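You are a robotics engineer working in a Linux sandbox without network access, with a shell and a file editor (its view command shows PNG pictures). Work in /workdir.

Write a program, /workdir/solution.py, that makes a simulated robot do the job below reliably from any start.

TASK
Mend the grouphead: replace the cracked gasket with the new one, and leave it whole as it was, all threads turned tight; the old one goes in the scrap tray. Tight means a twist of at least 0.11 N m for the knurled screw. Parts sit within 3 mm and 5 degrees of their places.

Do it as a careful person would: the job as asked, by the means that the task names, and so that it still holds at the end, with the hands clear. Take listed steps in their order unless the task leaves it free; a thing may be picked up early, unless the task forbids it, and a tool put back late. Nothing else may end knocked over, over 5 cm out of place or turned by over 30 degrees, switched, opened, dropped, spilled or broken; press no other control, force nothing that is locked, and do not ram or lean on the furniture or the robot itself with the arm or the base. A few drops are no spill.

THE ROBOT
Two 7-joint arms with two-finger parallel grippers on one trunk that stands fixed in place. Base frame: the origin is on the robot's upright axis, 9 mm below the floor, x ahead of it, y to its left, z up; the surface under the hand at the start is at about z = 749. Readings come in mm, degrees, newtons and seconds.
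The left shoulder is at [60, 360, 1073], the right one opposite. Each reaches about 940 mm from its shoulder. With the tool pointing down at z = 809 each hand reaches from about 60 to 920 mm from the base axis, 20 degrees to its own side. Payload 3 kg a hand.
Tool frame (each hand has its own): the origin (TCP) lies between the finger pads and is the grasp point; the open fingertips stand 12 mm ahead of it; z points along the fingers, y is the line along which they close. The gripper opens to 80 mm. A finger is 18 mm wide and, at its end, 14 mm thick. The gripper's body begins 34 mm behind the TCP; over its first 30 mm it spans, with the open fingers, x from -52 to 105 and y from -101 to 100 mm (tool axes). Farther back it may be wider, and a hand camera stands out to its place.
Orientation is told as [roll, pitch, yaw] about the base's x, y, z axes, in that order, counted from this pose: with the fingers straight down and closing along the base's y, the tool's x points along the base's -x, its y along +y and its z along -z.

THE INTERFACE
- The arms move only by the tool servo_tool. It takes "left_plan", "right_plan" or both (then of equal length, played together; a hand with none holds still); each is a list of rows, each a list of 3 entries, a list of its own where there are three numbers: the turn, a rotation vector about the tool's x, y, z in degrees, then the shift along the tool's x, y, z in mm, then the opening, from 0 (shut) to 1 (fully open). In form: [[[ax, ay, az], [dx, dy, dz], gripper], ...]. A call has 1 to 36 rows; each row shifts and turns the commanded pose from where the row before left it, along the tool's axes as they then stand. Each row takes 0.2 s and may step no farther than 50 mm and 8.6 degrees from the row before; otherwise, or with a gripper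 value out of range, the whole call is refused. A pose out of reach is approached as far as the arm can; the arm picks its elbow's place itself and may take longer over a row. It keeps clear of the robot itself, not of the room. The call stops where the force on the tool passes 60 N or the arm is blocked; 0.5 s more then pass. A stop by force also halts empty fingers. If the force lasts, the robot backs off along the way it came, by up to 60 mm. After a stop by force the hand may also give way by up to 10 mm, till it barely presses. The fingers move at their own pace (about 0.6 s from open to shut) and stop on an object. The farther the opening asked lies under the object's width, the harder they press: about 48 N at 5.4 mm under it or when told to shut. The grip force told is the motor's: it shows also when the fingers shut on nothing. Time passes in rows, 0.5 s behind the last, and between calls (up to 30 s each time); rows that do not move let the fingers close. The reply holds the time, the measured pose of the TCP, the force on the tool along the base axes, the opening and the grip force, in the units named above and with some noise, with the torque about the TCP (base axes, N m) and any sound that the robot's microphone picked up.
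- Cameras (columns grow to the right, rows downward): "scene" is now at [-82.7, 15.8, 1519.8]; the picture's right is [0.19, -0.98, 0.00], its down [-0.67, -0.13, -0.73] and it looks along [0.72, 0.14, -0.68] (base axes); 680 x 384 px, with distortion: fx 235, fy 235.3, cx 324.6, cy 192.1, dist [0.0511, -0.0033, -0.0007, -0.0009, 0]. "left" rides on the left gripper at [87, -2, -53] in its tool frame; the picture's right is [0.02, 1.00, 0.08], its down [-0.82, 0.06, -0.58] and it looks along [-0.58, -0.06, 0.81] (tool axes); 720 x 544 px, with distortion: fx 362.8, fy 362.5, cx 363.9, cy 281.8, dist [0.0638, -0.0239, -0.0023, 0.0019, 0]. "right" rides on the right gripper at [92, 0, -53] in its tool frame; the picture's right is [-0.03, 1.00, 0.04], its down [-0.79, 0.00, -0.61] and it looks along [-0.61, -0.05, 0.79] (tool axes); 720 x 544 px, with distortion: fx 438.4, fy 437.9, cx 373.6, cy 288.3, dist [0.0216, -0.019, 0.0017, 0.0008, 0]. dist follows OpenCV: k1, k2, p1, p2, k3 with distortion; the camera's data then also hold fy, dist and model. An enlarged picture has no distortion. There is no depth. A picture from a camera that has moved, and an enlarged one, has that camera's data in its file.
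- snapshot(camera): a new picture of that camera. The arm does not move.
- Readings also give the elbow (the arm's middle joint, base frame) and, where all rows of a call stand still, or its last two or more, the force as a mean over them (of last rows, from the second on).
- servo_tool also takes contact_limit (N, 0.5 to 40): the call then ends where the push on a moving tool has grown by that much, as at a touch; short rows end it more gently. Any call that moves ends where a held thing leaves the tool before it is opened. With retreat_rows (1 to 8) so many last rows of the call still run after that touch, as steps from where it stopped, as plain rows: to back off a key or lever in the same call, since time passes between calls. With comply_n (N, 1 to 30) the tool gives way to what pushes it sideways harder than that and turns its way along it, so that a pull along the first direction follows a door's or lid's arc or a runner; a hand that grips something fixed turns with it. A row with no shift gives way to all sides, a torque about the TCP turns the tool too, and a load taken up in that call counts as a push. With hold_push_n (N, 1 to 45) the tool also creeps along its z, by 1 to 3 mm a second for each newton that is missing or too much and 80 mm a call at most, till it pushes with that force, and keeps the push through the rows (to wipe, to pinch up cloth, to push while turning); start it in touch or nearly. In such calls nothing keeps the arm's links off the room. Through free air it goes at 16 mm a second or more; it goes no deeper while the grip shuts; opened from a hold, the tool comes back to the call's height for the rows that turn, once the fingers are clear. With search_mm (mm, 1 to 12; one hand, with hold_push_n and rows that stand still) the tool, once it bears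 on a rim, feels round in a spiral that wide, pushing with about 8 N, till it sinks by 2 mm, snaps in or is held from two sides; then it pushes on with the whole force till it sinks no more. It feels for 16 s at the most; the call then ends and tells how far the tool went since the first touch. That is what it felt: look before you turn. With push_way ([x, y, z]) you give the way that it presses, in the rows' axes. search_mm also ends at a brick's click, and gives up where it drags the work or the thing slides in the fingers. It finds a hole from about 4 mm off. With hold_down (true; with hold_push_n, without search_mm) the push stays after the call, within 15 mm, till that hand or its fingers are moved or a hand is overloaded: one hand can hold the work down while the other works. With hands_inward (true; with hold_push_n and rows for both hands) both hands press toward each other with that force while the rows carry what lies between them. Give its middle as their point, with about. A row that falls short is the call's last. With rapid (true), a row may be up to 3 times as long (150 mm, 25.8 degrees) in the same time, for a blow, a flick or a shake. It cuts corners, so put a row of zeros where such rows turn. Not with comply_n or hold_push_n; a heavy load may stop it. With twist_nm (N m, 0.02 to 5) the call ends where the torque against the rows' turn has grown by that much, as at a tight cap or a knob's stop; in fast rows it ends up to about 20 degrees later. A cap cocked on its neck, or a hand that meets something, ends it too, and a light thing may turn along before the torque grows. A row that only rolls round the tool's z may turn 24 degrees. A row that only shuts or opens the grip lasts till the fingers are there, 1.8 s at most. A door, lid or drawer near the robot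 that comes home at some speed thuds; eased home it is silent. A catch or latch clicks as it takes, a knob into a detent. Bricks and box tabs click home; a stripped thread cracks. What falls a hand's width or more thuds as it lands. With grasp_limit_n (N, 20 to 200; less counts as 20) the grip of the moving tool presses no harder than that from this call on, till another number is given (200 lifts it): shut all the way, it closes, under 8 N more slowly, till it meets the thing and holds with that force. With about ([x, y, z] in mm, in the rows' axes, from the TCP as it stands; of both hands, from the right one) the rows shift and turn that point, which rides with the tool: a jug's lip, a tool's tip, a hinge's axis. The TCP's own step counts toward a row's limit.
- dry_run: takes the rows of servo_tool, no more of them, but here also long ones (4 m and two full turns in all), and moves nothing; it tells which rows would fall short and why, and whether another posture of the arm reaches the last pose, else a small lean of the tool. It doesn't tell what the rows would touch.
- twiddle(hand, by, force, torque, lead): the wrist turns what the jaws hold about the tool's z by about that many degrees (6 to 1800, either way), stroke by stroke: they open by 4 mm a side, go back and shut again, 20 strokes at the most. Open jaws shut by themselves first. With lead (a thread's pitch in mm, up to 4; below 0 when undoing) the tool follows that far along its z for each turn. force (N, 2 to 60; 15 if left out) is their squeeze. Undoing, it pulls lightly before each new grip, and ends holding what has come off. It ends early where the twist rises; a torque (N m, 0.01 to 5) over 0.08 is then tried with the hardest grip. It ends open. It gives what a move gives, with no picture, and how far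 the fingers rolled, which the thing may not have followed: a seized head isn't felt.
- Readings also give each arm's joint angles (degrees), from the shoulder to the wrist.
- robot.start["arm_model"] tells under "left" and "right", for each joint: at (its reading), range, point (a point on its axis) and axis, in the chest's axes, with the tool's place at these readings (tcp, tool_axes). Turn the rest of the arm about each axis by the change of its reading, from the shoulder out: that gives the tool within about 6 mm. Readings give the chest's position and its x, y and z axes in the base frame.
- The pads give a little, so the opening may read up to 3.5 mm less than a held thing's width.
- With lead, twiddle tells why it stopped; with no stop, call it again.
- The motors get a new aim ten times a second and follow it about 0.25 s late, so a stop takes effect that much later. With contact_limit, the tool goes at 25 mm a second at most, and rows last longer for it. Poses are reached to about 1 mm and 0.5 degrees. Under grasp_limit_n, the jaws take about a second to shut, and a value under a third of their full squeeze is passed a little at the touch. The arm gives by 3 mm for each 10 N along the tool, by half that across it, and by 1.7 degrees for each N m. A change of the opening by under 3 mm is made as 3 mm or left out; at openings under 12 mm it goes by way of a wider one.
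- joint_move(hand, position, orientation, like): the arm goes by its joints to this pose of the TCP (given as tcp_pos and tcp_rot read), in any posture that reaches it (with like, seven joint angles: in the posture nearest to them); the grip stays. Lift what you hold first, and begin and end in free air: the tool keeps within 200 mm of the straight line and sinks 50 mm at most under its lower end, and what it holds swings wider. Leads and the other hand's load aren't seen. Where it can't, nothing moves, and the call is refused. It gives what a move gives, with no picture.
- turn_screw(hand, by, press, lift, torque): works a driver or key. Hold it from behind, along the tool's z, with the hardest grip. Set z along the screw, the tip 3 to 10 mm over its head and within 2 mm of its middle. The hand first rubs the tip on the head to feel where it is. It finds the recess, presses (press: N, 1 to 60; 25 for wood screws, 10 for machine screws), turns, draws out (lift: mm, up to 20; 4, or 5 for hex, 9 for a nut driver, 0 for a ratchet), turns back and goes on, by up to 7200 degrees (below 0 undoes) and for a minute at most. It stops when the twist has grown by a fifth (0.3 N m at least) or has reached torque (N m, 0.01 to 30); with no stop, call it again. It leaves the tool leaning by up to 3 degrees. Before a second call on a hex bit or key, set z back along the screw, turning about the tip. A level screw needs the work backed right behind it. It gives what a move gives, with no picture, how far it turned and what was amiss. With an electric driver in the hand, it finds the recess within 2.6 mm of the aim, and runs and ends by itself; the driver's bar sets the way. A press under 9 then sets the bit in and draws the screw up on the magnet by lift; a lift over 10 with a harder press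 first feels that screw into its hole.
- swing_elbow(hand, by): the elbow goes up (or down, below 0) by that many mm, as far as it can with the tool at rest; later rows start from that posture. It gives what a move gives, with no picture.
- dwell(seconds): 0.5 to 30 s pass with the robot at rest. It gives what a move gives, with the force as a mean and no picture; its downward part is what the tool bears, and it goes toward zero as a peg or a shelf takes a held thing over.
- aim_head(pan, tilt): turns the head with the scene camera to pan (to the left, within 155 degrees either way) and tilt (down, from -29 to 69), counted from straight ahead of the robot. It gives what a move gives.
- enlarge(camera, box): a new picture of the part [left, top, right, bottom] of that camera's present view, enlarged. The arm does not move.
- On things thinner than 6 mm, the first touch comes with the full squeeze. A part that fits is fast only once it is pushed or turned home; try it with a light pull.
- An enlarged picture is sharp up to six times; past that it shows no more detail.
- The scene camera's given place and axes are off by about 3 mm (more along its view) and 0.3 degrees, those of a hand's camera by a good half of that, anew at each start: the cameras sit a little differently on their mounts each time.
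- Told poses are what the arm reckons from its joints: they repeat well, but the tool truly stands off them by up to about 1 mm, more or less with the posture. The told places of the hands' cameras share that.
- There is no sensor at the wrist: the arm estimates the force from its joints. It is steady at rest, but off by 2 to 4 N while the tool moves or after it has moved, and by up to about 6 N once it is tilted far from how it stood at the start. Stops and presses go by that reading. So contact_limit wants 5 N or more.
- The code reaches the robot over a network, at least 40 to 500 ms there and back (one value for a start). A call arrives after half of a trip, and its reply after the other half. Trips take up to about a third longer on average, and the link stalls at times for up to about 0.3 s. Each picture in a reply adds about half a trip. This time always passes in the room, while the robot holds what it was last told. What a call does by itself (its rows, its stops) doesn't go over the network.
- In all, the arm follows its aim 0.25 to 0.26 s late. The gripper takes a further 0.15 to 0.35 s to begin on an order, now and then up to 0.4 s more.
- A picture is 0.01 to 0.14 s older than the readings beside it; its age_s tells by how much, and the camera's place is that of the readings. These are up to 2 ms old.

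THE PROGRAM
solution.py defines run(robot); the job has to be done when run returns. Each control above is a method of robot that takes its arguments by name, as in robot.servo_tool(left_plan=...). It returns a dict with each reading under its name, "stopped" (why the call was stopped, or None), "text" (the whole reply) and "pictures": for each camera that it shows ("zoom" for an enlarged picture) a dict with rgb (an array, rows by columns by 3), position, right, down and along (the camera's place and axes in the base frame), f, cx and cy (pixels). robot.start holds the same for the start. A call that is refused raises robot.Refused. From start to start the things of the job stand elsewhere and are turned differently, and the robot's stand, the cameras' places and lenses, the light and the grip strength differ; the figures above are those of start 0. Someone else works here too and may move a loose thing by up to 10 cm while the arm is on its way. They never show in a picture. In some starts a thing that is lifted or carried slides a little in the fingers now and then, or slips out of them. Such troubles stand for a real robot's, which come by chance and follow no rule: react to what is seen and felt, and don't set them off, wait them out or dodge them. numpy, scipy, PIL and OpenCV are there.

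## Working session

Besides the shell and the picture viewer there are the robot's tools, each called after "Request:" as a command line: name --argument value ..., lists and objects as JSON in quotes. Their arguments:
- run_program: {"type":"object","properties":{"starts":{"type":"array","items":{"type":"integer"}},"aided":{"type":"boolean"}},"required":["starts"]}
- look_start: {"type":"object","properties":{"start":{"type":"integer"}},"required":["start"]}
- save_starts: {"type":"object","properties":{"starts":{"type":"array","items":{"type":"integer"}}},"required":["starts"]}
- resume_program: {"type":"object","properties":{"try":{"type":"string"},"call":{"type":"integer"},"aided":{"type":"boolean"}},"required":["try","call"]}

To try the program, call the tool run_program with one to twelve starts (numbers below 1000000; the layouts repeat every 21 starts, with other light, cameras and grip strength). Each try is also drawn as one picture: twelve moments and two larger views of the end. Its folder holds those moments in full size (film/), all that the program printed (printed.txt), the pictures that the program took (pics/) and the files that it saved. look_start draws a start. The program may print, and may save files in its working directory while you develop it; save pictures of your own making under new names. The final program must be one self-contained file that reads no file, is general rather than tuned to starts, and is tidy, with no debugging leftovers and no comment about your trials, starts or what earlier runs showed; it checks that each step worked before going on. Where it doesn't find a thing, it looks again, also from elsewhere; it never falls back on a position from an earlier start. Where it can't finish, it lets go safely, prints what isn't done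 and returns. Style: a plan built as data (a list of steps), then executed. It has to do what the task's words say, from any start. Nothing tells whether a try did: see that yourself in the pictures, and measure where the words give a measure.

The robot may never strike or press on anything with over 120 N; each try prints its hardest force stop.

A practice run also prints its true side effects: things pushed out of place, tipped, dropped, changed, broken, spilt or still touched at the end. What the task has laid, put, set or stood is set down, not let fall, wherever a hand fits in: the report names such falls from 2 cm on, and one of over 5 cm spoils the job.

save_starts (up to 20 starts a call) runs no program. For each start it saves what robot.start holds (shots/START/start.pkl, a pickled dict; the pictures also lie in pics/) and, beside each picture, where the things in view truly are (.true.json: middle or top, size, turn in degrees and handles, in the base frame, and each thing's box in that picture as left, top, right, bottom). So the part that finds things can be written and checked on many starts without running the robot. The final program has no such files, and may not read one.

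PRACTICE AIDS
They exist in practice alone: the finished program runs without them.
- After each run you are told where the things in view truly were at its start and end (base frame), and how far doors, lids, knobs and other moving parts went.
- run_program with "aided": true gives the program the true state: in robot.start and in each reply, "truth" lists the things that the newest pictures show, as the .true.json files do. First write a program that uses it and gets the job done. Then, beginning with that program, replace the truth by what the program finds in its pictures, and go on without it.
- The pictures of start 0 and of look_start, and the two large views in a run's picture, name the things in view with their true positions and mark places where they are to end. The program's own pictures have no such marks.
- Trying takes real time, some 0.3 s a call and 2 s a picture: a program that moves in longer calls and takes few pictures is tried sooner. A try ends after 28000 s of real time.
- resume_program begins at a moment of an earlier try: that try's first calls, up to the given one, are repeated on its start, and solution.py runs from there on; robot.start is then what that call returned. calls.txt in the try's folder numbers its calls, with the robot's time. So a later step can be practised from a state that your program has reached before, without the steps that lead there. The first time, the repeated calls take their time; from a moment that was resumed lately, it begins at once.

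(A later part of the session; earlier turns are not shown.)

```bash
cd /workdir && cat src/20_vision.py
```

```text
# ---------------------------------------------------------------- finding things in pictures

def channels(view):
    return np.moveaxis(cv2.GaussianBlur(view.rgb.astype(np.float32), (0, 0), 0.8), -1, 0)


def redness(view):
    r, g, b = channels(view)
    return np.clip((r - 2 * g + b) / (r + g + b + 30) / 0.3, -0.6, 1.0)


def darkness(view):
    return -np.log(np.minimum(channels(view).max(0), 130) + 20) / 0.6


def yellowness(view):
    r, g, b = channels(view)
    return (np.minimum(r, 1.3 * g) - b) / (r + g + b + 30)


def brassiness(view):
    r, g, b = channels(view)
    return np.log((np.clip(r, g, 1.6 * g) + 6) / (b + 6))


def greenness(view):
    r, g, b = channels(view)
    return np.log((0.7 * g + 0.3 * b + 15) / (r + 15))


def mat_mask(view, middle):
    """The pixels that show the bench's mat, whose tint is the commonest one around the given point."""
    tint, light = greenness(view), channels(view)[1]
    points = Grid(middle, (170, 400), 5.0).points()
    seen = view.sees(points)
    usual_tint, usual_light = (np.median(view.sample(points, image)[seen]) for image in (tint, light))
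    return (tint > 0.06 + 0.35 * usual_tint) & (light > 0.35 * usual_light)


def largest_blob(mask):
    labels, count = ndimage.label(mask)
    return labels == 1 + np.argmax(np.bincount(labels.ravel())[1:]) if count else np.zeros(mask.shape, bool)


def filled_hull(mask):
    hull = np.zeros(mask.shape, np.uint8)
    if mask.any():
        cv2.fillConvexPoly(hull, cv2.convexHull(cv2.findNonZero(mask.astype(np.uint8))), 1)
    return hull


def axis_distance(view, pixels, part, lifts=0.0):
    """How far from the part's axis the pixels lie, on planes that are lifted along that axis."""
    rays = view.rays(pixels)
    lifts = np.broadcast_to(lifts, len(rays))[:, None]
    depth = ((part.middle - view.position) @ part.normal + lifts) / (rays @ part.normal)[:, None]
    return np.linalg.norm(view.position + rays * depth - part.middle - lifts * part.normal, axis=1)


def at_height(view, point, z):
    """The point, moved along the camera's line of sight to a known height."""
    return view.position + (point - view.position) * (z - view.position[2]) / (point[2] - view.position[2])


def fit_round(view, pixels, radii, guess, lifts=0.0, slack=0.3):
    """The pose of a round part from pixels on circles round its axis, and their misfits."""
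    across = guess.spokes([0, 90])

    def pose(v):
        normal = guess.normal + v[3:] @ across / 30
        return Round(guess.middle + v[:3], normal / np.linalg.norm(normal))

    def misfit(v):
        return np.concatenate([axis_distance(view, pixels, pose(v), lifts) - radii, 0.01 * v])

    fit = optimize.least_squares(misfit, np.zeros(5), loss="cauchy", f_scale=slack, max_nfev=60)
    return pose(fit.x), np.abs(fit.fun[:-5])


def find_perforations(view, guess, search):
    """The pixels of the largest dense field of small dark dots."""
    grid = Grid(guess, search + 30, 0.25)
    light = cv2.GaussianBlur(np.log(view.sample(grid.points(), view.rgb.mean(2)) + 10), (0, 0), 1.9)
    xx, yy, xy = (cv2.Sobel(light, cv2.CV_32F, *order, ksize=3) for order in ((2, 0), (0, 2), (1, 1)))
    mean, spread = (xx + yy) / 2, np.hypot((xx - yy) / 2, xy)
    pit = mean - spread
    index = np.argwhere((mean == ndimage.maximum_filter(mean, 7)) & (pit > 0.06) & (spread < 0.5 * mean))
    dots = grid.point(index)
    if len(dots) < 60:
        return None
    strength = pit[tuple(index.T)]
    near = spatial.cKDTree(dots).query_pairs(4.2, output_type="ndarray")
    near = near[np.abs(np.log(strength[near[:, 0]] / strength[near[:, 1]])) < 0.4]
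    for _ in range(2):
        near = near[(np.bincount(near.ravel(), minlength=len(dots))[near] >= 3).all(1)]
    links = sparse.coo_matrix((np.ones(len(near)), tuple(near.T)), (len(dots),) * 2)
    labels = sparse.csgraph.connected_components(links, directed=False)[1]
    field = dots[labels == np.bincount(labels).argmax()]
    return field if len(field) >= 60 else None


def find_screen(view, guess, size, search=15.0):
    """The screen's top face from its rings of perforations, with their pixels and nominal radii; or None."""
    dots = find_perforations(view, guess, search)
    if dots is None:
        return None
    pixels = view.project(dots)
    hull = spatial.ConvexHull(dots[:, :2]).vertices
    screen = Round(at(cv2.minEnclosingCircle(dots[:, :2].astype(np.float32))[0], guess[2]), UP)
    for slack in (1.0, 0.2):
        screen, _ = fit_round(view, pixels[hull], size * PERFORATION_RADII[-1], screen, slack=slack)
    for _ in range(3):
        seen = axis_distance(view, pixels, screen) / size
        radii = PERFORATION_RADII[np.abs(seen[:, None] - PERFORATION_RADII).argmin(1)]
        screen, misfit = fit_round(view, pixels, size * radii, screen)
    good = misfit < 0.35
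    return (screen, pixels[good], radii[good]) if good.mean() > 0.75 and good.sum() > 130 else None


def calibrate(sightings, guess, height_doubt=100.0):
    """The camera's mounting error, the screen's middle and the grouphead's size from several views of the screen."""
    doubt = np.array([2.0, 2.0, 3.0, 0.2, 0.2, 0.2])

    def misfit(v):
        screen = Round(guess + v[6:9], UP)
        parts = [(axis_distance(View(view.picture, v[:6]), pixels, screen) - (1 + v[9] / 100) * radii) / 0.8
                 for view, pixels, radii in sightings]
        return np.concatenate(parts + [v[:6] / doubt, v[8:9] / height_doubt])

    v = optimize.least_squares(misfit, np.zeros(10)).x
    return v[:6], guess + v[6:9], 1 + v[9] / 100


def fit_walls(view, likeness, guess, size, walls):
    """Fits the outline of a part's round walls to an image that is high on the part. Gives it and the share seen."""
    angles = np.arange(0.0, 360.0, 2.5)
    outward, lower, upper, half = np.resize(walls * [1, size, size, size], (len(angles), 4)).T
    part, share = guess, 0.0
    for span in (6.0, 6.0, 3.6, 2.0, 1.5):
        spokes = part.spokes(angles)
        toward = outward * np.sum(spokes * (view.position - part.middle - upper[:, None] * spokes), 1) > 0
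        lifts, radii = np.where(toward, -half, half), np.where(toward, lower, upper)
        steps = np.arange(-span, span, 0.15)
        lines = (part.middle + lifts[:, None] * part.normal)[:, None] \
            + (radii[:, None] + outward[:, None] * steps)[..., None] * spokes[:, None]
        fall = -ndimage.gaussian_filter1d(view.sample(lines, likeness), 3.0, axis=1, order=1, mode="nearest") / 0.15
        edge = lines[np.arange(len(lines)), fall.argmax(1)]
        clear = (fall.max(1) > 0.2) & view.sees(edge)
        if clear.sum() < 30:
            return guess, 0.0
        part, misfit = fit_round(view, view.project(edge[clear]), radii[clear], part, lifts[clear], span / 4)
        share = np.sum(misfit < 0.8) / len(edge)
    return part, share


def best_walls(view, likeness, marks, size, walls):
    fits = [fit_walls(view, likeness, Round(mark, UP), size, walls) for mark in marks]
    part, share = max(fits, key=lambda fit: fit[1], default=(None, 0.0))
    return part if share > 0.55 else None


def ring_marks(view, likeness, guess, size, search):
    """The points within search of the guess where the image looks like a gasket lying level, the likeliest first."""
    grid = Grid(guess, np.asarray(search) + 50.0, 2.0)
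    points = grid.points()
    ridge = cv2.morphologyEx(view.sample(points, likeness), cv2.MORPH_TOPHAT, disc(6)) * view.sees(points)
    radius = 2.0 * np.hypot(*(np.indices((51, 51)) - 25)) / size
    band, rest = np.abs(radius - GASKET_MIDDLE) < 5, radius < 18
    score = cv2.filter2D(np.minimum(ridge, 0.8), -1, (band / band.sum() - 0.5 * rest / rest.sum()).astype(np.float32),
                         borderType=cv2.BORDER_CONSTANT)
    score[np.any(np.abs(points - guess)[..., :2] > search, -1)] = 0
    return grid.peaks(score, 0.15, 65.0, 3)


def find_gasket(view, colour, guess, size, search):
    """The best gasket of this colour within search of the guess, or None."""
    likeness = colour(view)
    return best_walls(view, likeness, ring_marks(view, likeness, guess, size, search), size, GASKET_WALLS)


def find_upturned_screen(view, guess, size, search):
    """The screen's top face where it lies on that face, from its pale outline against the mat; or None."""
    grid, pale = Grid(guess, search + 50.0, 2.0), -greenness(view) / 0.3
    radius = 2.0 * np.hypot(*(np.indices((51, 51)) - 25)) / size
    inside, around = radius < SCREEN_RADIUS - 2, np.abs(radius - FLANGE_RADIUS - 8) < 4
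    score = cv2.filter2D(view.sample(grid.points(), pale), -1, np.float32(inside / inside.sum() - around / around.sum()))
    cup = best_walls(view, pale, grid.peaks(score, 0.2, 15.0, 8), size, UPTURNED_SCREEN_WALLS)
    if cup and cup.tilt < 45 and apart(cup.middle, guess) < 1.3 * search and abs(cup.middle[2] - guess[2]) < 25:
        return Round(cup.middle - size * SCREEN_HEIGHT / 2 * cup.normal, -cup.normal)
    return None


def find_tray(view, guess, search):
    """The scrap tray, as the yellowest square thing within search of the guess, or None."""
    grid = Grid(guess, np.asarray(search) + 100.0, 2.0)
    points, yellow = grid.points(), yellowness(view)
    levels = [view.sample(points + lift * UP, yellow) * view.sees(points + lift * UP) for lift in (2.0, TRAY_HEIGHT)]
    cores = cv2.erode(cv2.morphologyEx(levels[1].astype(np.float32), cv2.MORPH_CLOSE, disc(8)), disc(14))
    for core in grid.peaks(cores, 0.2, 100.0, 4):
        strength, distance = cores[grid.index(core)], np.linalg.norm(points - core, axis=-1)
        footprint = np.ones(grid.shape, np.uint8)
        for level in levels:
            mask = ((level > 0.55 * strength) & (distance < 170)).astype(np.uint8)
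            labels = ndimage.label(cv2.morphologyEx(mask, cv2.MORPH_CLOSE, disc(8)))[0]
            footprint &= filled_hull(mask * (labels == np.bincount(labels[distance < 45], mask[distance < 45]).argmax()))
        if footprint.sum() > 1500:
            middle, sides, angle = cv2.minAreaRect(np.argwhere(footprint).astype(np.float32))
            if 95 < 2 * min(sides) and 2 * max(sides) < 160 and max(sides) < 1.2 * min(sides):
                return Tray(grid.point(middle), angle, sum(sides))
    return None


def find_post(view, guess, size):
    """The middle of the bare post's top face: an evenly lit brass disc round a dark bore; or None."""
    grid = Grid(guess, 20.0, 0.1)
    light = cv2.GaussianBlur(np.log(view.sample(grid.points()) + 15), (0, 0), 1.5)
    slope = np.linalg.norm(np.hypot(*np.gradient(light, axis=(0, 1))), axis=-1)
    radius = 0.1 * np.hypot(*(np.indices((241, 241)) - 120)) / size
    edge, face, bore = np.abs(radius - POST_FACE) < 0.3, (radius > 4.8) & (radius < POST_FACE - 0.5), radius < BORE_RADIUS
    score = cv2.filter2D(np.minimum(slope, 0.02), -1, (edge / edge.sum() - 1.5 * face / face.sum()).astype(np.float32))
    score[np.linalg.norm(grid.points() - guess, axis=-1) > 7.0] = -1
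    i, j = np.unravel_index(score.argmax(), score.shape)
    patch = light[i - 120:i + 121, j - 120:j + 121, 0]
    return grid.point([i, j]) if score[i, j] > 0 and np.percentile(patch[bore], 25) < np.median(patch[face]) - 0.7 else None


def screw_marks(view, guess, size, search):
    """The points within search of the guess where a brass spot as big as the screw's head shows, the best first."""
    grid = Grid(guess, np.asarray(search) + 25.0, 1.5)
    points = grid.points()
    brass = cv2.morphologyEx(view.sample(points, brassiness(view)), cv2.MORPH_OPEN, disc(2.5 * size))
    radius = 1.5 * np.hypot(*(np.indices((31, 31)) - 15)) / size
    score = cv2.GaussianBlur(brass, (0, 0), 2.0) - ndimage.percentile_filter(brass, 80, footprint=np.abs(radius - 18) < 0.8)
    score[np.any(np.abs(points - guess)[..., :2] > search, -1) | ~view.sees(points)] = 0
    return grid.peaks(score, 0.15, 25.0, 4)


def screw_edges(view, middle):
    """The pixels where brass ends, three on each of many lines that fan out from this point."""
    scale = view.focal[0] / ((middle - view.position) @ view.axes[:, 2])
    fan = heading(np.arange(0.0, 360.0, 4.0))[:, None, :2]
    lines = (view.project(middle) + scale * np.arange(2.0, 24.0, 0.1)[:, None] * fan).astype(np.float32)
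    brass = cv2.remap(brassiness(view), lines[..., 0], lines[..., 1], cv2.INTER_LINEAR, borderMode=cv2.BORDER_REPLICATE)
    fall = -np.gradient(np.minimum.accumulate(ndimage.gaussian_filter1d(brass, 2.0, axis=1), axis=1), axis=1)
    fall *= (fall == ndimage.maximum_filter1d(fall, 9, axis=1)) & (fall > 0.4 * fall.max(1, keepdims=True))
    best = np.argsort(-fall, axis=1)[:, :3]
    best = np.where(np.take_along_axis(fall, best, 1) > 0, best, best[:, :1])
    return np.take_along_axis(lines, best[..., None], 1)


def screw_distance(view, pixels, screw, size):
    """How far the pixels lie outside the screw's outline, and outside the head's nearer face."""
    ways = heading(np.arange(0.0, 360.0, 3.0))[:, :2].T
    near_face = HEAD_PROFILE[:2] if (view.position - screw.middle) @ screw.normal > 0 else HEAD_PROFILE[2:]
    head, shank, face = ((pixels @ ways - (view.project(screw.circles(size * part)) @ ways).max(0)).max(-1)
                         for part in (HEAD_PROFILE, SHANK_PROFILE, near_face))
    scale = view.focal[0] / ((screw.middle - view.position) @ view.axes[:, 2])
    return np.hstack([np.minimum(head, shank), face]) / scale


def fit_screw(views, edges, guess, size, may_tilt=True):
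    """The pose of the screw's head, its axis pointing away from the tip, and the share of the outline that fits."""
    def pose(v):
        normal = guess.normal + may_tilt * v[3:] / 10
        return Round(guess.middle + v[:3], normal / np.linalg.norm(normal))

    def misfit(v):
        gaps = np.vstack([screw_distance(view, pixels, pose(v), size) for view, pixels in zip(views, edges)])
        return np.append(np.take_along_axis(gaps, np.abs(gaps).argmin(1)[:, None], 1), 0.05 * v)

    v = np.zeros(6)
    for slack in (1.5, 0.3):
        v = optimize.least_squares(misfit, v, loss="cauchy", f_scale=slack, max_nfev=20).x
    return pose(v), float(np.mean(np.abs(misfit(v)[:-6]) < 0.5))


def find_screw(views, guess, size, search):
    """The screw in any pose, from views of different sides, or None."""
    marks = [screw_marks(view, guess, size, search)[:1] for view in views]
    sights = [(view.position, mark[0] - view.position) for view, mark in zip(views, marks) if mark]
    if len(sights) < 2:
        return None
    across = [np.eye(3) - np.outer(ray, ray) / (ray @ ray) for _, ray in sights]
    middle = np.linalg.solve(sum(across), sum(flat @ eye for flat, (eye, _) in zip(across, sights)))
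    edges = [screw_edges(view, middle) for view in views]
    normals = [UP, -UP] + list(0.95 * heading(np.arange(0.0, 360.0, 45.0)) + 0.3 * UP)
    screw, share = max((fit_screw(views, edges, Round(middle, normal), size) for normal in normals), key=lambda fit: fit[1])
    if abs(screw.tilt - 90) > 65:
        screw, share = fit_screw(views, edges, Round(screw.middle, UP), size, may_tilt=False)
        face = screw.circles(size * np.array([[radius, HEAD_HEIGHT / 2] for radius in np.arange(0.5, 7.0, 0.5)]))
        shades = [np.percentile(np.log(view.sample(face[None], channels(view)[0]) + 15), [3, 97]) for view in views]
        shank_on_top = np.median(np.diff(shades)) > 0.33
        screw.normal = -UP if shank_on_top else UP
    return screw if share > 0.6 else None


def find_head(view, guess, size):
    """The pose of a held screw from the evenly lit top face of its head, or None."""
    lift, steps = size * HEAD_HEIGHT / 2, np.arange(0.0, 16.0, 0.05)
    light = np.log(cv2.GaussianBlur(view.rgb.astype(np.float32), (0, 0), 1.2) + 30)
    face = Round(guess.middle + lift * guess.normal, guess.normal)
    for radius in (0.0, 0.0, size * HEAD_FACE):
        lines = face.middle + steps[:, None] * face.spokes(np.arange(0.0, 360.0, 4.0))[:, None]
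        slope = np.linalg.norm(ndimage.gaussian_filter1d(view.sample(lines, light), 2.0, axis=1, order=1), axis=-1)
        edges = (slope > 0.02) & (slope == ndimage.maximum_filter1d(slope, 7, axis=1))
        rim = lines[np.arange(len(lines)), np.where(edges, np.abs(steps - radius), np.inf).argmin(1)]
        face, misfit = fit_round(view, view.project(rim), size * HEAD_FACE, face, slack=0.2)
    screw = Round(face.middle - lift * face.normal, face.normal)
    return screw if np.mean(misfit < 0.15) > 0.55 and np.linalg.norm(screw.middle - guess.middle) < 8 else None


def plate_bearing(view, middle):
    """The bearing of the base plate's straight edges, within 45 degrees of straight ahead."""
    grid = Grid(middle, 140, 0.7)
    points = grid.points()
    r, g, b = np.moveaxis(view.sample(points), -1, 0)
    edges = cv2.Canny(np.uint8(cv2.GaussianBlur(70 * np.log(r / 10 + 1), (0, 0), 1.5)), 15, 30)
    radius = np.linalg.norm(points - middle, axis=-1)
    marks = (points - middle)[(edges > 0) & ndimage.binary_erosion(view.sees(points), iterations=4) & (radius > 65)]
    angles = np.arange(-45.0, 45.0, 0.5)

    def straightness(angle):
        counts = [np.histogram(marks @ heading(angle + turn), np.arange(65, 125, 0.7))[0] for turn in (0, 90, 180, 270)]
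        return sum(np.convolve(count, [1, 2, 1]).max() for count in counts)

    return float(max(angles, key=straightness))


class Bench:
    """What the head camera shows: where the mat is free, and how high things may stand on the rest of it."""

    def __init__(self, view, z):
        self.view, self.z = view, z
        self.grid = Grid(at(WORK_MIDDLE, z), (420, 720), 4.0)
        self.points = self.grid.points()
        mat = mat_mask(view, at(WORK_MIDDLE, z))
        hidden = [view.sample(self.points + lift * UP, mat) < 0.5 for lift in range(0, 120, 4)]
        free = ~hidden[0] & view.sees(self.points)
        top = filled_hull(largest_blob(free))
        self.room = ndimage.distance_transform_edt(ndimage.binary_closing(free) * top) * self.grid.cell
        self.height = 4.0 * np.cumprod(hidden, 0).sum(0) * cv2.erode(top, disc(4))
        self.fixture = np.zeros(self.grid.shape)
        self.tray = find_tray(view, at(WORK_MIDDLE, z), WORK_HALF)
        if self.tray:
            self.cap(self.tray.middle, self.tray.width, TRAY_HEIGHT + 3)

    def cap(self, middle, radius, height):
        near = np.linalg.norm((self.points - middle)[..., :2], axis=-1) < radius
        self.height[near] = np.minimum(self.height[near], height)

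    def add(self, top, radius):
        gap = np.linalg.norm((self.points - top)[..., :2], axis=-1) - radius
        self.height = np.maximum(self.height, (gap < 0) * (top[2] - self.z))
        self.room = np.minimum(self.room, gap)

    def add_fixture(self, axis, yaw, size):
        ahead, aside = ((self.points - axis) @ heading(yaw + turn) / size for turn in (0, 90))
        self.fixture[(np.abs(ahead) < PLATE_HALF + 8) & (np.abs(aside) < PLATE_HALF + 8)] = size * PLATE_TOP
        self.fixture[np.hypot(ahead, aside) < CLAMP_RADIUS] = size * CLAMP_TOP
        self.fixture[np.hypot(ahead - np.clip(ahead, 0, NECK_LENGTH), aside) < BODY_RADIUS] = size * SCREEN_TOP
        self.height = np.where(self.fixture > 0, self.fixture, self.height)

    def fixture_marks(self):
        """The middles of the things that are as broad as the grouphead's base plate, the nearest first."""
        things = ndimage.binary_fill_holes(ndimage.binary_closing(self.height > 0, iterations=2))
        depth = ndimage.distance_transform_edt(things) * self.grid.cell
        score = ndimage.gaussian_filter(np.minimum(depth, 0.85 * PLATE_HALF), 3) - 0.3 * self.points[..., 0]
        score[(depth < 0.65 * PLATE_HALF) | np.any(np.abs(self.points[..., :2] - WORK_MIDDLE) > WORK_HALF, -1)] = -np.inf
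        return [mark for mark in self.grid.peaks(score, -np.inf, 120.0, 3) if not self.tray or self.tray.room_at(mark) < 0]

    def free_spot(self, wish, arms):
        """A roomy place on the mat near the wished one, within easy reach of these arms."""
        reach = np.min([arm.spare_reach(self.points + TIP * UP) for arm in arms], 0)
        score = 4 * np.minimum(self.room, 85) + 4 * np.minimum(reach, 60) - np.linalg.norm(self.points - wish, axis=-1)
        score[(self.room < 48) | (reach < 15)] = -np.inf
        if not np.isfinite(score.max()):
            raise Failure("there is no free place on the bench")
        return self.points.reshape(-1, 3)[score.argmax()]

    def lowest(self, poses, outline, height):
        """For each pose, the lowest height of the TCP at which these points of the hand clear a map of heights."""
        height = self.z + cv2.dilate(height, disc(3))
        offsets = [outline @ axes.T for _, axes in poses]
        return np.array([np.max(height[self.grid.index(pos + offset)] - offset[:, 2])
                         for (pos, _), offset in zip(poses, offsets)])
```

```bash
cd /workdir && sed -n 1,360p src/40_job.py
```

```text
# ---------------------------------------------------------------- the job

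@dataclass
class Hold:
    """A gasket in a hand: the side of the tool on which its middle lies (1 for the tool's y), and the tool's lean."""
    arm: Arm
    side: int
    lean: float = 0.0

    @property
    def load(self):
        return np.vstack([LOAD + [0, self.side * GASKET_MIDDLE, 0], FINGERS])

    def pose(self, middle, bottom, yaw, size):
        """The hand's pose for the gasket to lie level at this place."""
        rpy = np.array([0.0, self.lean, yaw])
        axes = tool_axes(rpy)
        wall = at(middle, bottom + WALL_GAP + 3.0) - self.side * size * GASKET_MIDDLE * axes[:, 1]
        return wall - (TIP - 3.0) * axes[:, 2], rpy


class Job:
    def __init__(self, robot):
        self.robot = robot
        self.arms = [Arm(robot, name) for name in SIDE]
        self.bench_z, self.size = BENCH_GUESS, 1.0
        self.bench = self.worker = self.axis = self.yaw = None
        self.screen_at = self.screw_at = self.held = self.old_at = None
        self.failed_grips = []

    def level(self, height):
        return self.bench_z + self.size * height

    def on_axis(self, height):
        return at(self.axis, self.level(height))

    @property
    def round_head(self):
        """An opening with which the fingers pass the screw's head."""
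        return 2 * self.size * HEAD_RADIUS + 12

    # ------------------------------------------------------------ looking

    def survey(self, pan=0.0):
        for arm in self.arms:
            arm.park()
        self.robot.aim_head(pan=pan, tilt=43.0)
        whole = View(self.robot.snapshot(camera="scene")["pictures"]["scene"])
        corners = np.array([at(WORK_MIDDLE + WORK_HALF * [i, j], self.bench_z) for i in (-1, 1) for j in (-1, 1)])
        self.bench = Bench(View(enlarged(self.robot, "scene", whole, corners)), self.bench_z)
        if self.axis is not None:
            self.bench.cap(self.screen_at, 1.5 * self.size * SCREEN_RADIUS, self.screen_at[2] - self.bench_z)
            self.bench.add_fixture(self.axis, self.yaw, self.size)
        if self.screw_at is not None:
            self.bench.add(self.screw_at + HEAD_RADIUS * UP, 1.5 * HEAD_RADIUS)
        return self.bench

    def arm_for(self, point, preferred=None):
        if preferred and preferred.spare_reach(point + TIP * UP) > 10:
            return preferred
        return max(self.arms, key=lambda arm: arm.spare_reach(point))

    def look_at(self, arm, point, height, radius=None, wrist=0.0):
        pos = arm.within_reach(at(point, max(point[2] + height, self.level(TRAVEL))))
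        self.travel(arm, pos, upright(arm.yaw_for(pos, wrist)), FULL_OPEN)
        return arm.look() if radius is None else arm.look(point, radius)

    def screen_near(self, guess, search):
        for wrist in (0.0, -70.0):
            view = self.look_at(self.worker, guess, 50.0 + search, 30.0 + search, wrist)
            found = find_screen(view, guess, self.size, search)
            if found:
                return view, found[0]
        return view, find_upturned_screen(view, guess, self.size, search) if guess[2] < self.level(SEAT) else None

    def see_screen(self):
        """Finds the screen where it was left, or else on and around the grouphead."""
        around = [self.on_axis(SCREEN_HEIGHT) + 130 * heading(angle) for angle in (180.0, 110.0, 250.0, 45.0, 315.0)]
        for guess, search in [(self.screen_at, 15.0), (self.screen_at, 100.0), (self.on_axis(SCREEN_TOP), 60.0),
                              *((point, 90.0) for point in around)]:
            view, screen = self.screen_near(guess, search)
            if screen and search > 15:
                view, screen = self.screen_near(screen.middle, 15.0)
            if screen:
                for z in map(self.level, (SCREEN_HEIGHT, SCREEN_TOP)):
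                    if screen.tilt < 3 and abs(screen.middle[2] - z) < 3.5:
                        screen = Round(at_height(view, screen.middle, z), UP)
                self.screen_at = screen.middle
                return screen
        raise Failure("the screen is nowhere to be seen")

    def screw_near(self, guess):
        views = [self.look_at(self.worker, guess, 60.0, 45.0, wrist) for wrist in (-140.0, 80.0, -20.0)]
        return find_screw(views, guess, self.size, 25.0)

    def screw_places(self):
        """Where the screw may be: where it was left, around that, on the grouphead, anywhere on the bench."""
        yield self.screw_at
        lying = self.level(HEAD_RADIUS)
        for guess, search in ((at(self.screw_at, lying), 110.0), (self.on_axis(SCREEN_TOP + HEAD_RADIUS), 35.0)):
            for wrist in (0.0, -150.0):
                yield from screw_marks(self.look_at(self.worker, guess, 150.0, wrist=wrist), guess, self.size, search)[:2]
        yield from screw_marks(self.survey().view, at(WORK_MIDDLE, lying), self.size, WORK_HALF)

    def see_screw(self):
        for place in self.screw_places():
            screw = self.screw_near(place)
            if screw:
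                self.screw_at = screw.middle
                return screw
        raise Failure("the screw is nowhere to be seen")

    def see_post(self):
        """Measures the axis anew on the bare post."""
        guess = self.on_axis(POST_TOP)
        marks = [find_post(self.look_at(self.worker, guess, 55.0, 45.0, wrist), guess, self.size)
                 for wrist in (-90.0, 90.0)]
        marks = [mark for mark in marks if mark is not None]
        if marks:
            self.axis = at(np.mean(marks, 0), self.bench_z)

    def in_seat(self, colour):
        """Whether a gasket of this colour lies level on the seat. The rim hides its outer wall."""
        place = self.on_axis(SEAT + GASKET_HEIGHT / 2)
        for wrist in (0.0, -150.0):
            view = self.look_at(self.worker, place, 115.0, 50.0, wrist)
            gasket, share = fit_walls(view, colour(view), Round(place, UP), self.size, GASKET_WALLS[1:])
            if share > 0.55 and gasket.tilt < 6.5 and np.linalg.norm(gasket.middle - place) < 4.0:
                return True
        return False

    def see_gasket(self, colour, preferred, hint=None):
        """Finds a loose gasket, by the head camera and then from close by. Gives the hand that looked, too."""
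        for pan, wrist in ((0.0, 0.0), (12.0, -70.0), (-12.0, 60.0)):
            view = self.survey(pan).view
            lying = self.level(GASKET_HEIGHT / 2)
            marks = ring_marks(view, colour(view), at(WORK_MIDDLE, lying), self.size, WORK_HALF)
            for mark in ([] if hint is None else [at(hint, lying)]) + marks + [self.on_axis(SEAT)]:
                arm = self.arm_for(mark, preferred)
                gasket = find_gasket(self.look_at(arm, mark, 150.0, wrist=wrist), colour, mark, self.size, 110.0)
                if gasket:
                    arm = self.arm_for(gasket.middle, preferred)
                    close = self.look_at(arm, gasket.middle, 90.0, 70.0, wrist)
                    gasket = find_gasket(close, colour, gasket.middle, self.size, 25.0)
                if gasket:
                    if gasket.tilt < 6 and gasket.middle[2] < lying + 12:
                        gasket = Round(at_height(close, gasket.middle, lying), UP)
                    self.bench.cap(gasket.middle, 46.0 * self.size, max(0.0, gasket.middle[2] - lying))
                    return arm, gasket
        raise Failure("the gasket is nowhere to be seen")

    def see_tray(self, preferred):
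        for pan, wrist in ((0.0, 0.0), (12.0, -70.0), (-12.0, 60.0)):
            tray = self.survey(pan).tray
            if tray:
                arm = self.arm_for(tray.middle, preferred)
                view = self.look_at(arm, tray.middle, 170.0, wrist=wrist)
                tray = find_tray(view, tray.middle, 110.0)
                if tray:
                    return arm, tray, view
        raise Failure("the scrap tray is nowhere to be seen")

    # ------------------------------------------------------------ moving

    def travel(self, arm, pos, rpy, opening):
        """Brings an empty hand to a pose in free air, over the top of all things."""
        for other in self.arms:
            if other is not arm:
                other.park()
        arm.unfold(pos)
        if apart(arm.pos, pos) > 3 or np.abs(wrap(arm.rpy - rpy)).max() > 3:
            height = max(pos[2], self.level(TRAVEL))
            arm.rise(self.level(TRAVEL))
            if not arm.go(arm.within_reach(at(pos, height), rpy, 0.0), rpy) and "force" in arm.stopped:
                raise Failure("the hand met something on its way")
        else:
            arm.rise(pos[2])
        if abs(arm.width - opening) > 2:
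            arm.grip(opening)
        if np.linalg.norm(arm.aim_pos - pos) > 1.5:
            arm.go(pos, rpy, 10.0, 10.0 if pos[2] < self.level(TRAVEL) - 1 else None)

    def pose_costs(self, arm, poses, outline):
        """How awkward each pose is: crowded by things, like a grip that failed, or far out."""
        costs = np.zeros(len(poses))
        for height, weight in ((self.bench.height, 0.5), (self.bench.fixture, 8.0)):
            lowest = self.bench.lowest([(pos, tool_axes(rpy)) for pos, rpy in poses], outline, height)
            crowding = np.maximum(lowest - [pos[2] for pos, _ in poses], 0)
            costs += 40 * (crowding > 0) + weight * crowding
        for bad_pos, bad_rpy in self.failed_grips:
            costs += [80 * (apart(pos, bad_pos) < 25 and abs(wrap(rpy[2] - bad_rpy[2])) < 35) for pos, rpy in poses]
        reach = np.array([arm.spare_reach(pos, rpy) if arm.can_turn_to(pos, rpy[2]) else -1.0 for pos, rpy in poses])
        wrist = np.array([arm.wrist_for(pos, rpy[2]) for pos, rpy in poses])
        return np.where(reach > 4, costs - 0.5 * np.minimum(reach, 25) + 0.03 * np.abs(wrist - arm.wrist), np.inf)

    def best_pose(self, arm, poses, outline, costs=0.0):
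        """The index of the least awkward pose, or None if all are out of reach."""
        costs = costs + self.pose_costs(arm, poses, outline)
        return int(costs.argmin()) if np.isfinite(costs.min()) else None

    def grip_across(self, part, pos, rpy, radius):
        """Grips a round part across its diameter, and notes how it lies in the hand."""
        arm, width = self.worker, 2 * self.size * radius
        self.travel(arm, pos - 24 * tool_axes(rpy)[:, 2], rpy, width + 13)
        arm.go(pos, rpy, 3.0, 6.0)
        if arm.pos[2] < pos[2] + 4 and abs(arm.grip(0.0, 28) - width) < 3.8:
            self.held = part.moved(arm.axes.T, -arm.axes.T @ arm.pos)
            return True
        arm.grip(width + 13)
        self.failed_grips.append((pos, rpy))
        return False

    def resting_pose(self, place, rpy, profile):
        """The hand's pose for the held part to touch down with the lower end of its axis over this place."""
        part = self.held.moved(tool_axes(rpy), np.zeros(3))
        lowest = part.circles(self.size * profile)[:, 2].min()
        return place - at(part.middle + self.size * profile[-1, 1] * part.normal, lowest), rpy

    def carry(self, arm, pos, rpy, load):
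        """Takes a held part to just above a place, keeping as low as the things between allow."""
        held = arm.width
        way = [(arm.aim_pos, arm.aim_axes)] + arm.way_to(at(pos, arm.aim_pos[2]), rpy, 18.0)
        floor = self.bench.lowest(way, np.vstack([HAND_BODY, load]), self.bench.height) + 3.0
        floor = ndimage.maximum_filter1d(np.maximum(floor, self.bench_z + TIP + 18), 3)
        floor[0] = max(floor[0], arm.pos[2] + 14)
        steps = np.arange(len(way))
        heights = np.max(floor - 14.0 * np.abs(steps[:, None] - steps), 1)
        return arm.holding and arm.go(at(arm.aim_pos, heights[0]), step=10.0) and arm.width > held - 3.5 \
            and arm.follow([(at(p, z), axes) for (p, axes), z in zip(way, heights)][1:]) and arm.width > held - 3.5

    def let_go(self, arm):
        arm.grip(arm.width + 9.0)
        arm.go(arm.aim_pos - 25 * arm.aim_axes[:, 2], step=8.0)

    def deliver(self, arm, pos, rpy, load):
        """Carries a held part to a pose, lowers it till it touches and lets go. False if it did not get there."""
        if not self.carry(arm, pos, rpy, load) or not arm.go(pos + 6 * UP, rpy, 4.0, 7.0):
            return False
        if not arm.feel(pos - 8 * UP, rpy, 5.0) or not arm.holding or arm.pos[2] > pos[2] + 5:
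            return False
        self.let_go(arm)
        return True

    def put_down(self, arm):
        """Sets whatever the hand still holds down right below it."""
        if arm.holding:
            arm.go(at(arm.pos, self.bench_z + TIP), None, 3.0, 6.0)
            self.let_go(arm)

    def spot_aside(self, outward):
        """A free place for the working hand, by this angle outside the line from the grouphead to its shoulder."""
        arm = self.worker
        return self.bench.free_spot(self.axis + 200 * heading(bearing(arm.shoulder - self.axis) - outward * arm.side), [arm])

    # ------------------------------------------------------------ the screw

    def feel_head(self):
        """How far the screw's head, or what lies on the axis in its stead, stands above its place when tight."""
        rpy, seated = upright(self.yaw), self.on_axis(SCREEN_TOP + HEAD_HEIGHT) + TIP * UP
        self.travel(self.worker, seated + (self.size * THREAD_LENGTH + 6) * UP, rpy, 3.0)
        self.worker.feel(seated - 5 * UP, rpy, 5.0)
        return self.worker.pos[2] - seated[2]

    def straddle_head(self, rise):
        rpy, pos = upright(self.yaw), self.on_axis(SCREEN_TOP + HEAD_HEIGHT / 2) + (rise + SCREW_GRIP) * UP
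        self.travel(self.worker, pos + 11 * UP, rpy, self.round_head)
        self.worker.go(pos, rpy, 3.0, 6.0)

    def twiddle(self, by, **options):
        self.worker.take(self.robot.twiddle(hand=self.worker.name, by=by, **options))
        self.worker.opening = self.worker.width
        return self.worker.stopped

    def turn_home(self):
        """Turns the screw on by small steps. Gives the twist borne, over what the wrist reads when turning freely."""
        arm, readings = self.worker, []

        def step():
            arm.play([[[0, 0, 1.25], [0, 0, 0], arm.opening / FULL_OPEN]] * 2)
            return arm.twist

        free = np.mean([step() for _ in range(7)][2:])
        arm.grip(0.0)
        while len(readings) < 4 or len(readings) < 16 and np.mean(readings[-3:]) < TWIST_AIM:
            readings.append(step() - free)
        held = arm.holding
        arm.grip(self.round_head)
        return held * np.convolve(readings, np.ones(3) / 3, "valid").max()

    def pick_screw(self, screw):
        """Grips the screw across its head, in a way that lets the hand turn a fallen screw a stage toward upright.

        Gives the tilt at which the screw can then be set down, or None if the grip failed.
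        """
        arm, along = self.worker, bearing(screw.normal)
        tilt = 0.0 if screw.tilt < 62 else max(SCREW_PROPPED, screw.tilt - LEAN_MOST - LEAN_BACK)
        lean = min(0.0, LEAN_MOST + tilt - screw.tilt)
        if screw.tilt in (0, 180):
            ways = [([0.0, lean, self.yaw + turn], -tilt, 0.1 * abs(turn)) for turn in range(-180, 180, 30)]
        else:
            ways = [([0.0, lean, along + 180], -tilt, 0.0), (upright(along), screw.tilt, 30.0)]
        poses = [(screw.middle - SCREW_GRIP * tool_axes(rpy)[:, 2], np.array(rpy)) for rpy, _, _ in ways]
        best = self.best_pose(arm, poses, HAND_BODY, np.array([cost for _, _, cost in ways]))
        if best is None:
            raise Failure("the screw lies out of reach")
        return ways[best][1] if self.grip_across(screw, *poses[best], HEAD_RADIUS) else None

    def screw_in_hand(self):
        """Looks how the screw now sits in the fingers."""
        arm = self.worker
        guess = self.held.moved(arm.axes, arm.pos)
        screw = find_head(arm.look(guess.middle, 28.0), guess, self.size) or guess
        self.held = screw.moved(arm.axes.T, -arm.axes.T @ arm.pos)
        return screw

    def lean_for(self, tilt, yaw):
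        """The hand's orientation that gives the held screw this tilt."""
        return np.array([0.0, wrap(tilt - facing(FINGERS_DOWN @ self.held.normal, 0.0)[1]), yaw])

    def set_screw_aside(self, tilt):
        arm, spot = self.worker, self.spot_aside(40.0)
        yaws = [arm.yaw_for(spot, wrist) for wrist in (0.0, 45.0, 90.0, -90.0, -135.0, -180.0)]
        poses = [self.resting_pose(spot, self.lean_for(tilt, yaw), SCREW_PROFILE) for yaw in yaws]
        pos, rpy = poses[self.best_pose(arm, poses, HAND_BODY) or 0]
        if self.carry(arm, pos, rpy, SCREW_LOAD):
            if tilt == 0:
                self.screw_in_hand()
                pos, rpy = self.resting_pose(spot, self.lean_for(tilt, rpy[2]), SCREW_PROFILE)
            arm.go(pos + 5 * UP, rpy, 3.0, 6.0)
            arm.feel(pos - 5 * UP, rpy, 5.0)
            self.screw_at = arm.pos + arm.axes @ self.held.middle
            self.let_go(arm)
        else:
            self.put_down(arm)
            self.screw_at = at(arm.pos, self.level(HEAD_RADIUS))

    def insert_screw(self):
        """Puts the held screw's tip into the hole; a touch beside the hole tells how deep it has to sink."""
        arm, hole, rpy = self.worker, self.screen_at, upright(self.yaw)
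        if not self.carry(arm, hole, rpy, SCREW_LOAD):
            return False
        above = arm.aim_pos[2]
        for shift in NUDGES[:7]:
            view = arm.look(hole, 42.0)
            found = find_screen(view, hole, self.size)
            hole = at_height(view, found[0].middle, hole[2]) if found else hole
            if not arm.holding or self.screw_in_hand().tilt > 6 or apart(hole, self.axis) > 2.5:
                return False
            pos, _ = self.resting_pose(at(0.7 * hole + 0.3 * self.axis + shift, hole[2]), rpy, SCREW_PROFILE)
            depths = []
            for aim in (pos + 7.0 * self.size * heading(self.yaw + 90), pos):
                arm.go(at(arm.aim_pos, max(arm.aim_pos[2], pos[2] + 4)), None, 2.0)
                arm.settle(aim + 4 * UP, rpy)
                arm.go(aim - 8 * UP, rpy, 0.7, 5.0)
                depths.append(pos[2] - arm.pos[2])
            if arm.holding and depths[1] > max(depths[0], -1.0) + 1.2:
                self.screw_at = arm.pos - SCREW_GRIP * UP
                self.let_go(arm)
                return True
            arm.go(at(arm.pos, above), rpy, 4.0)
```

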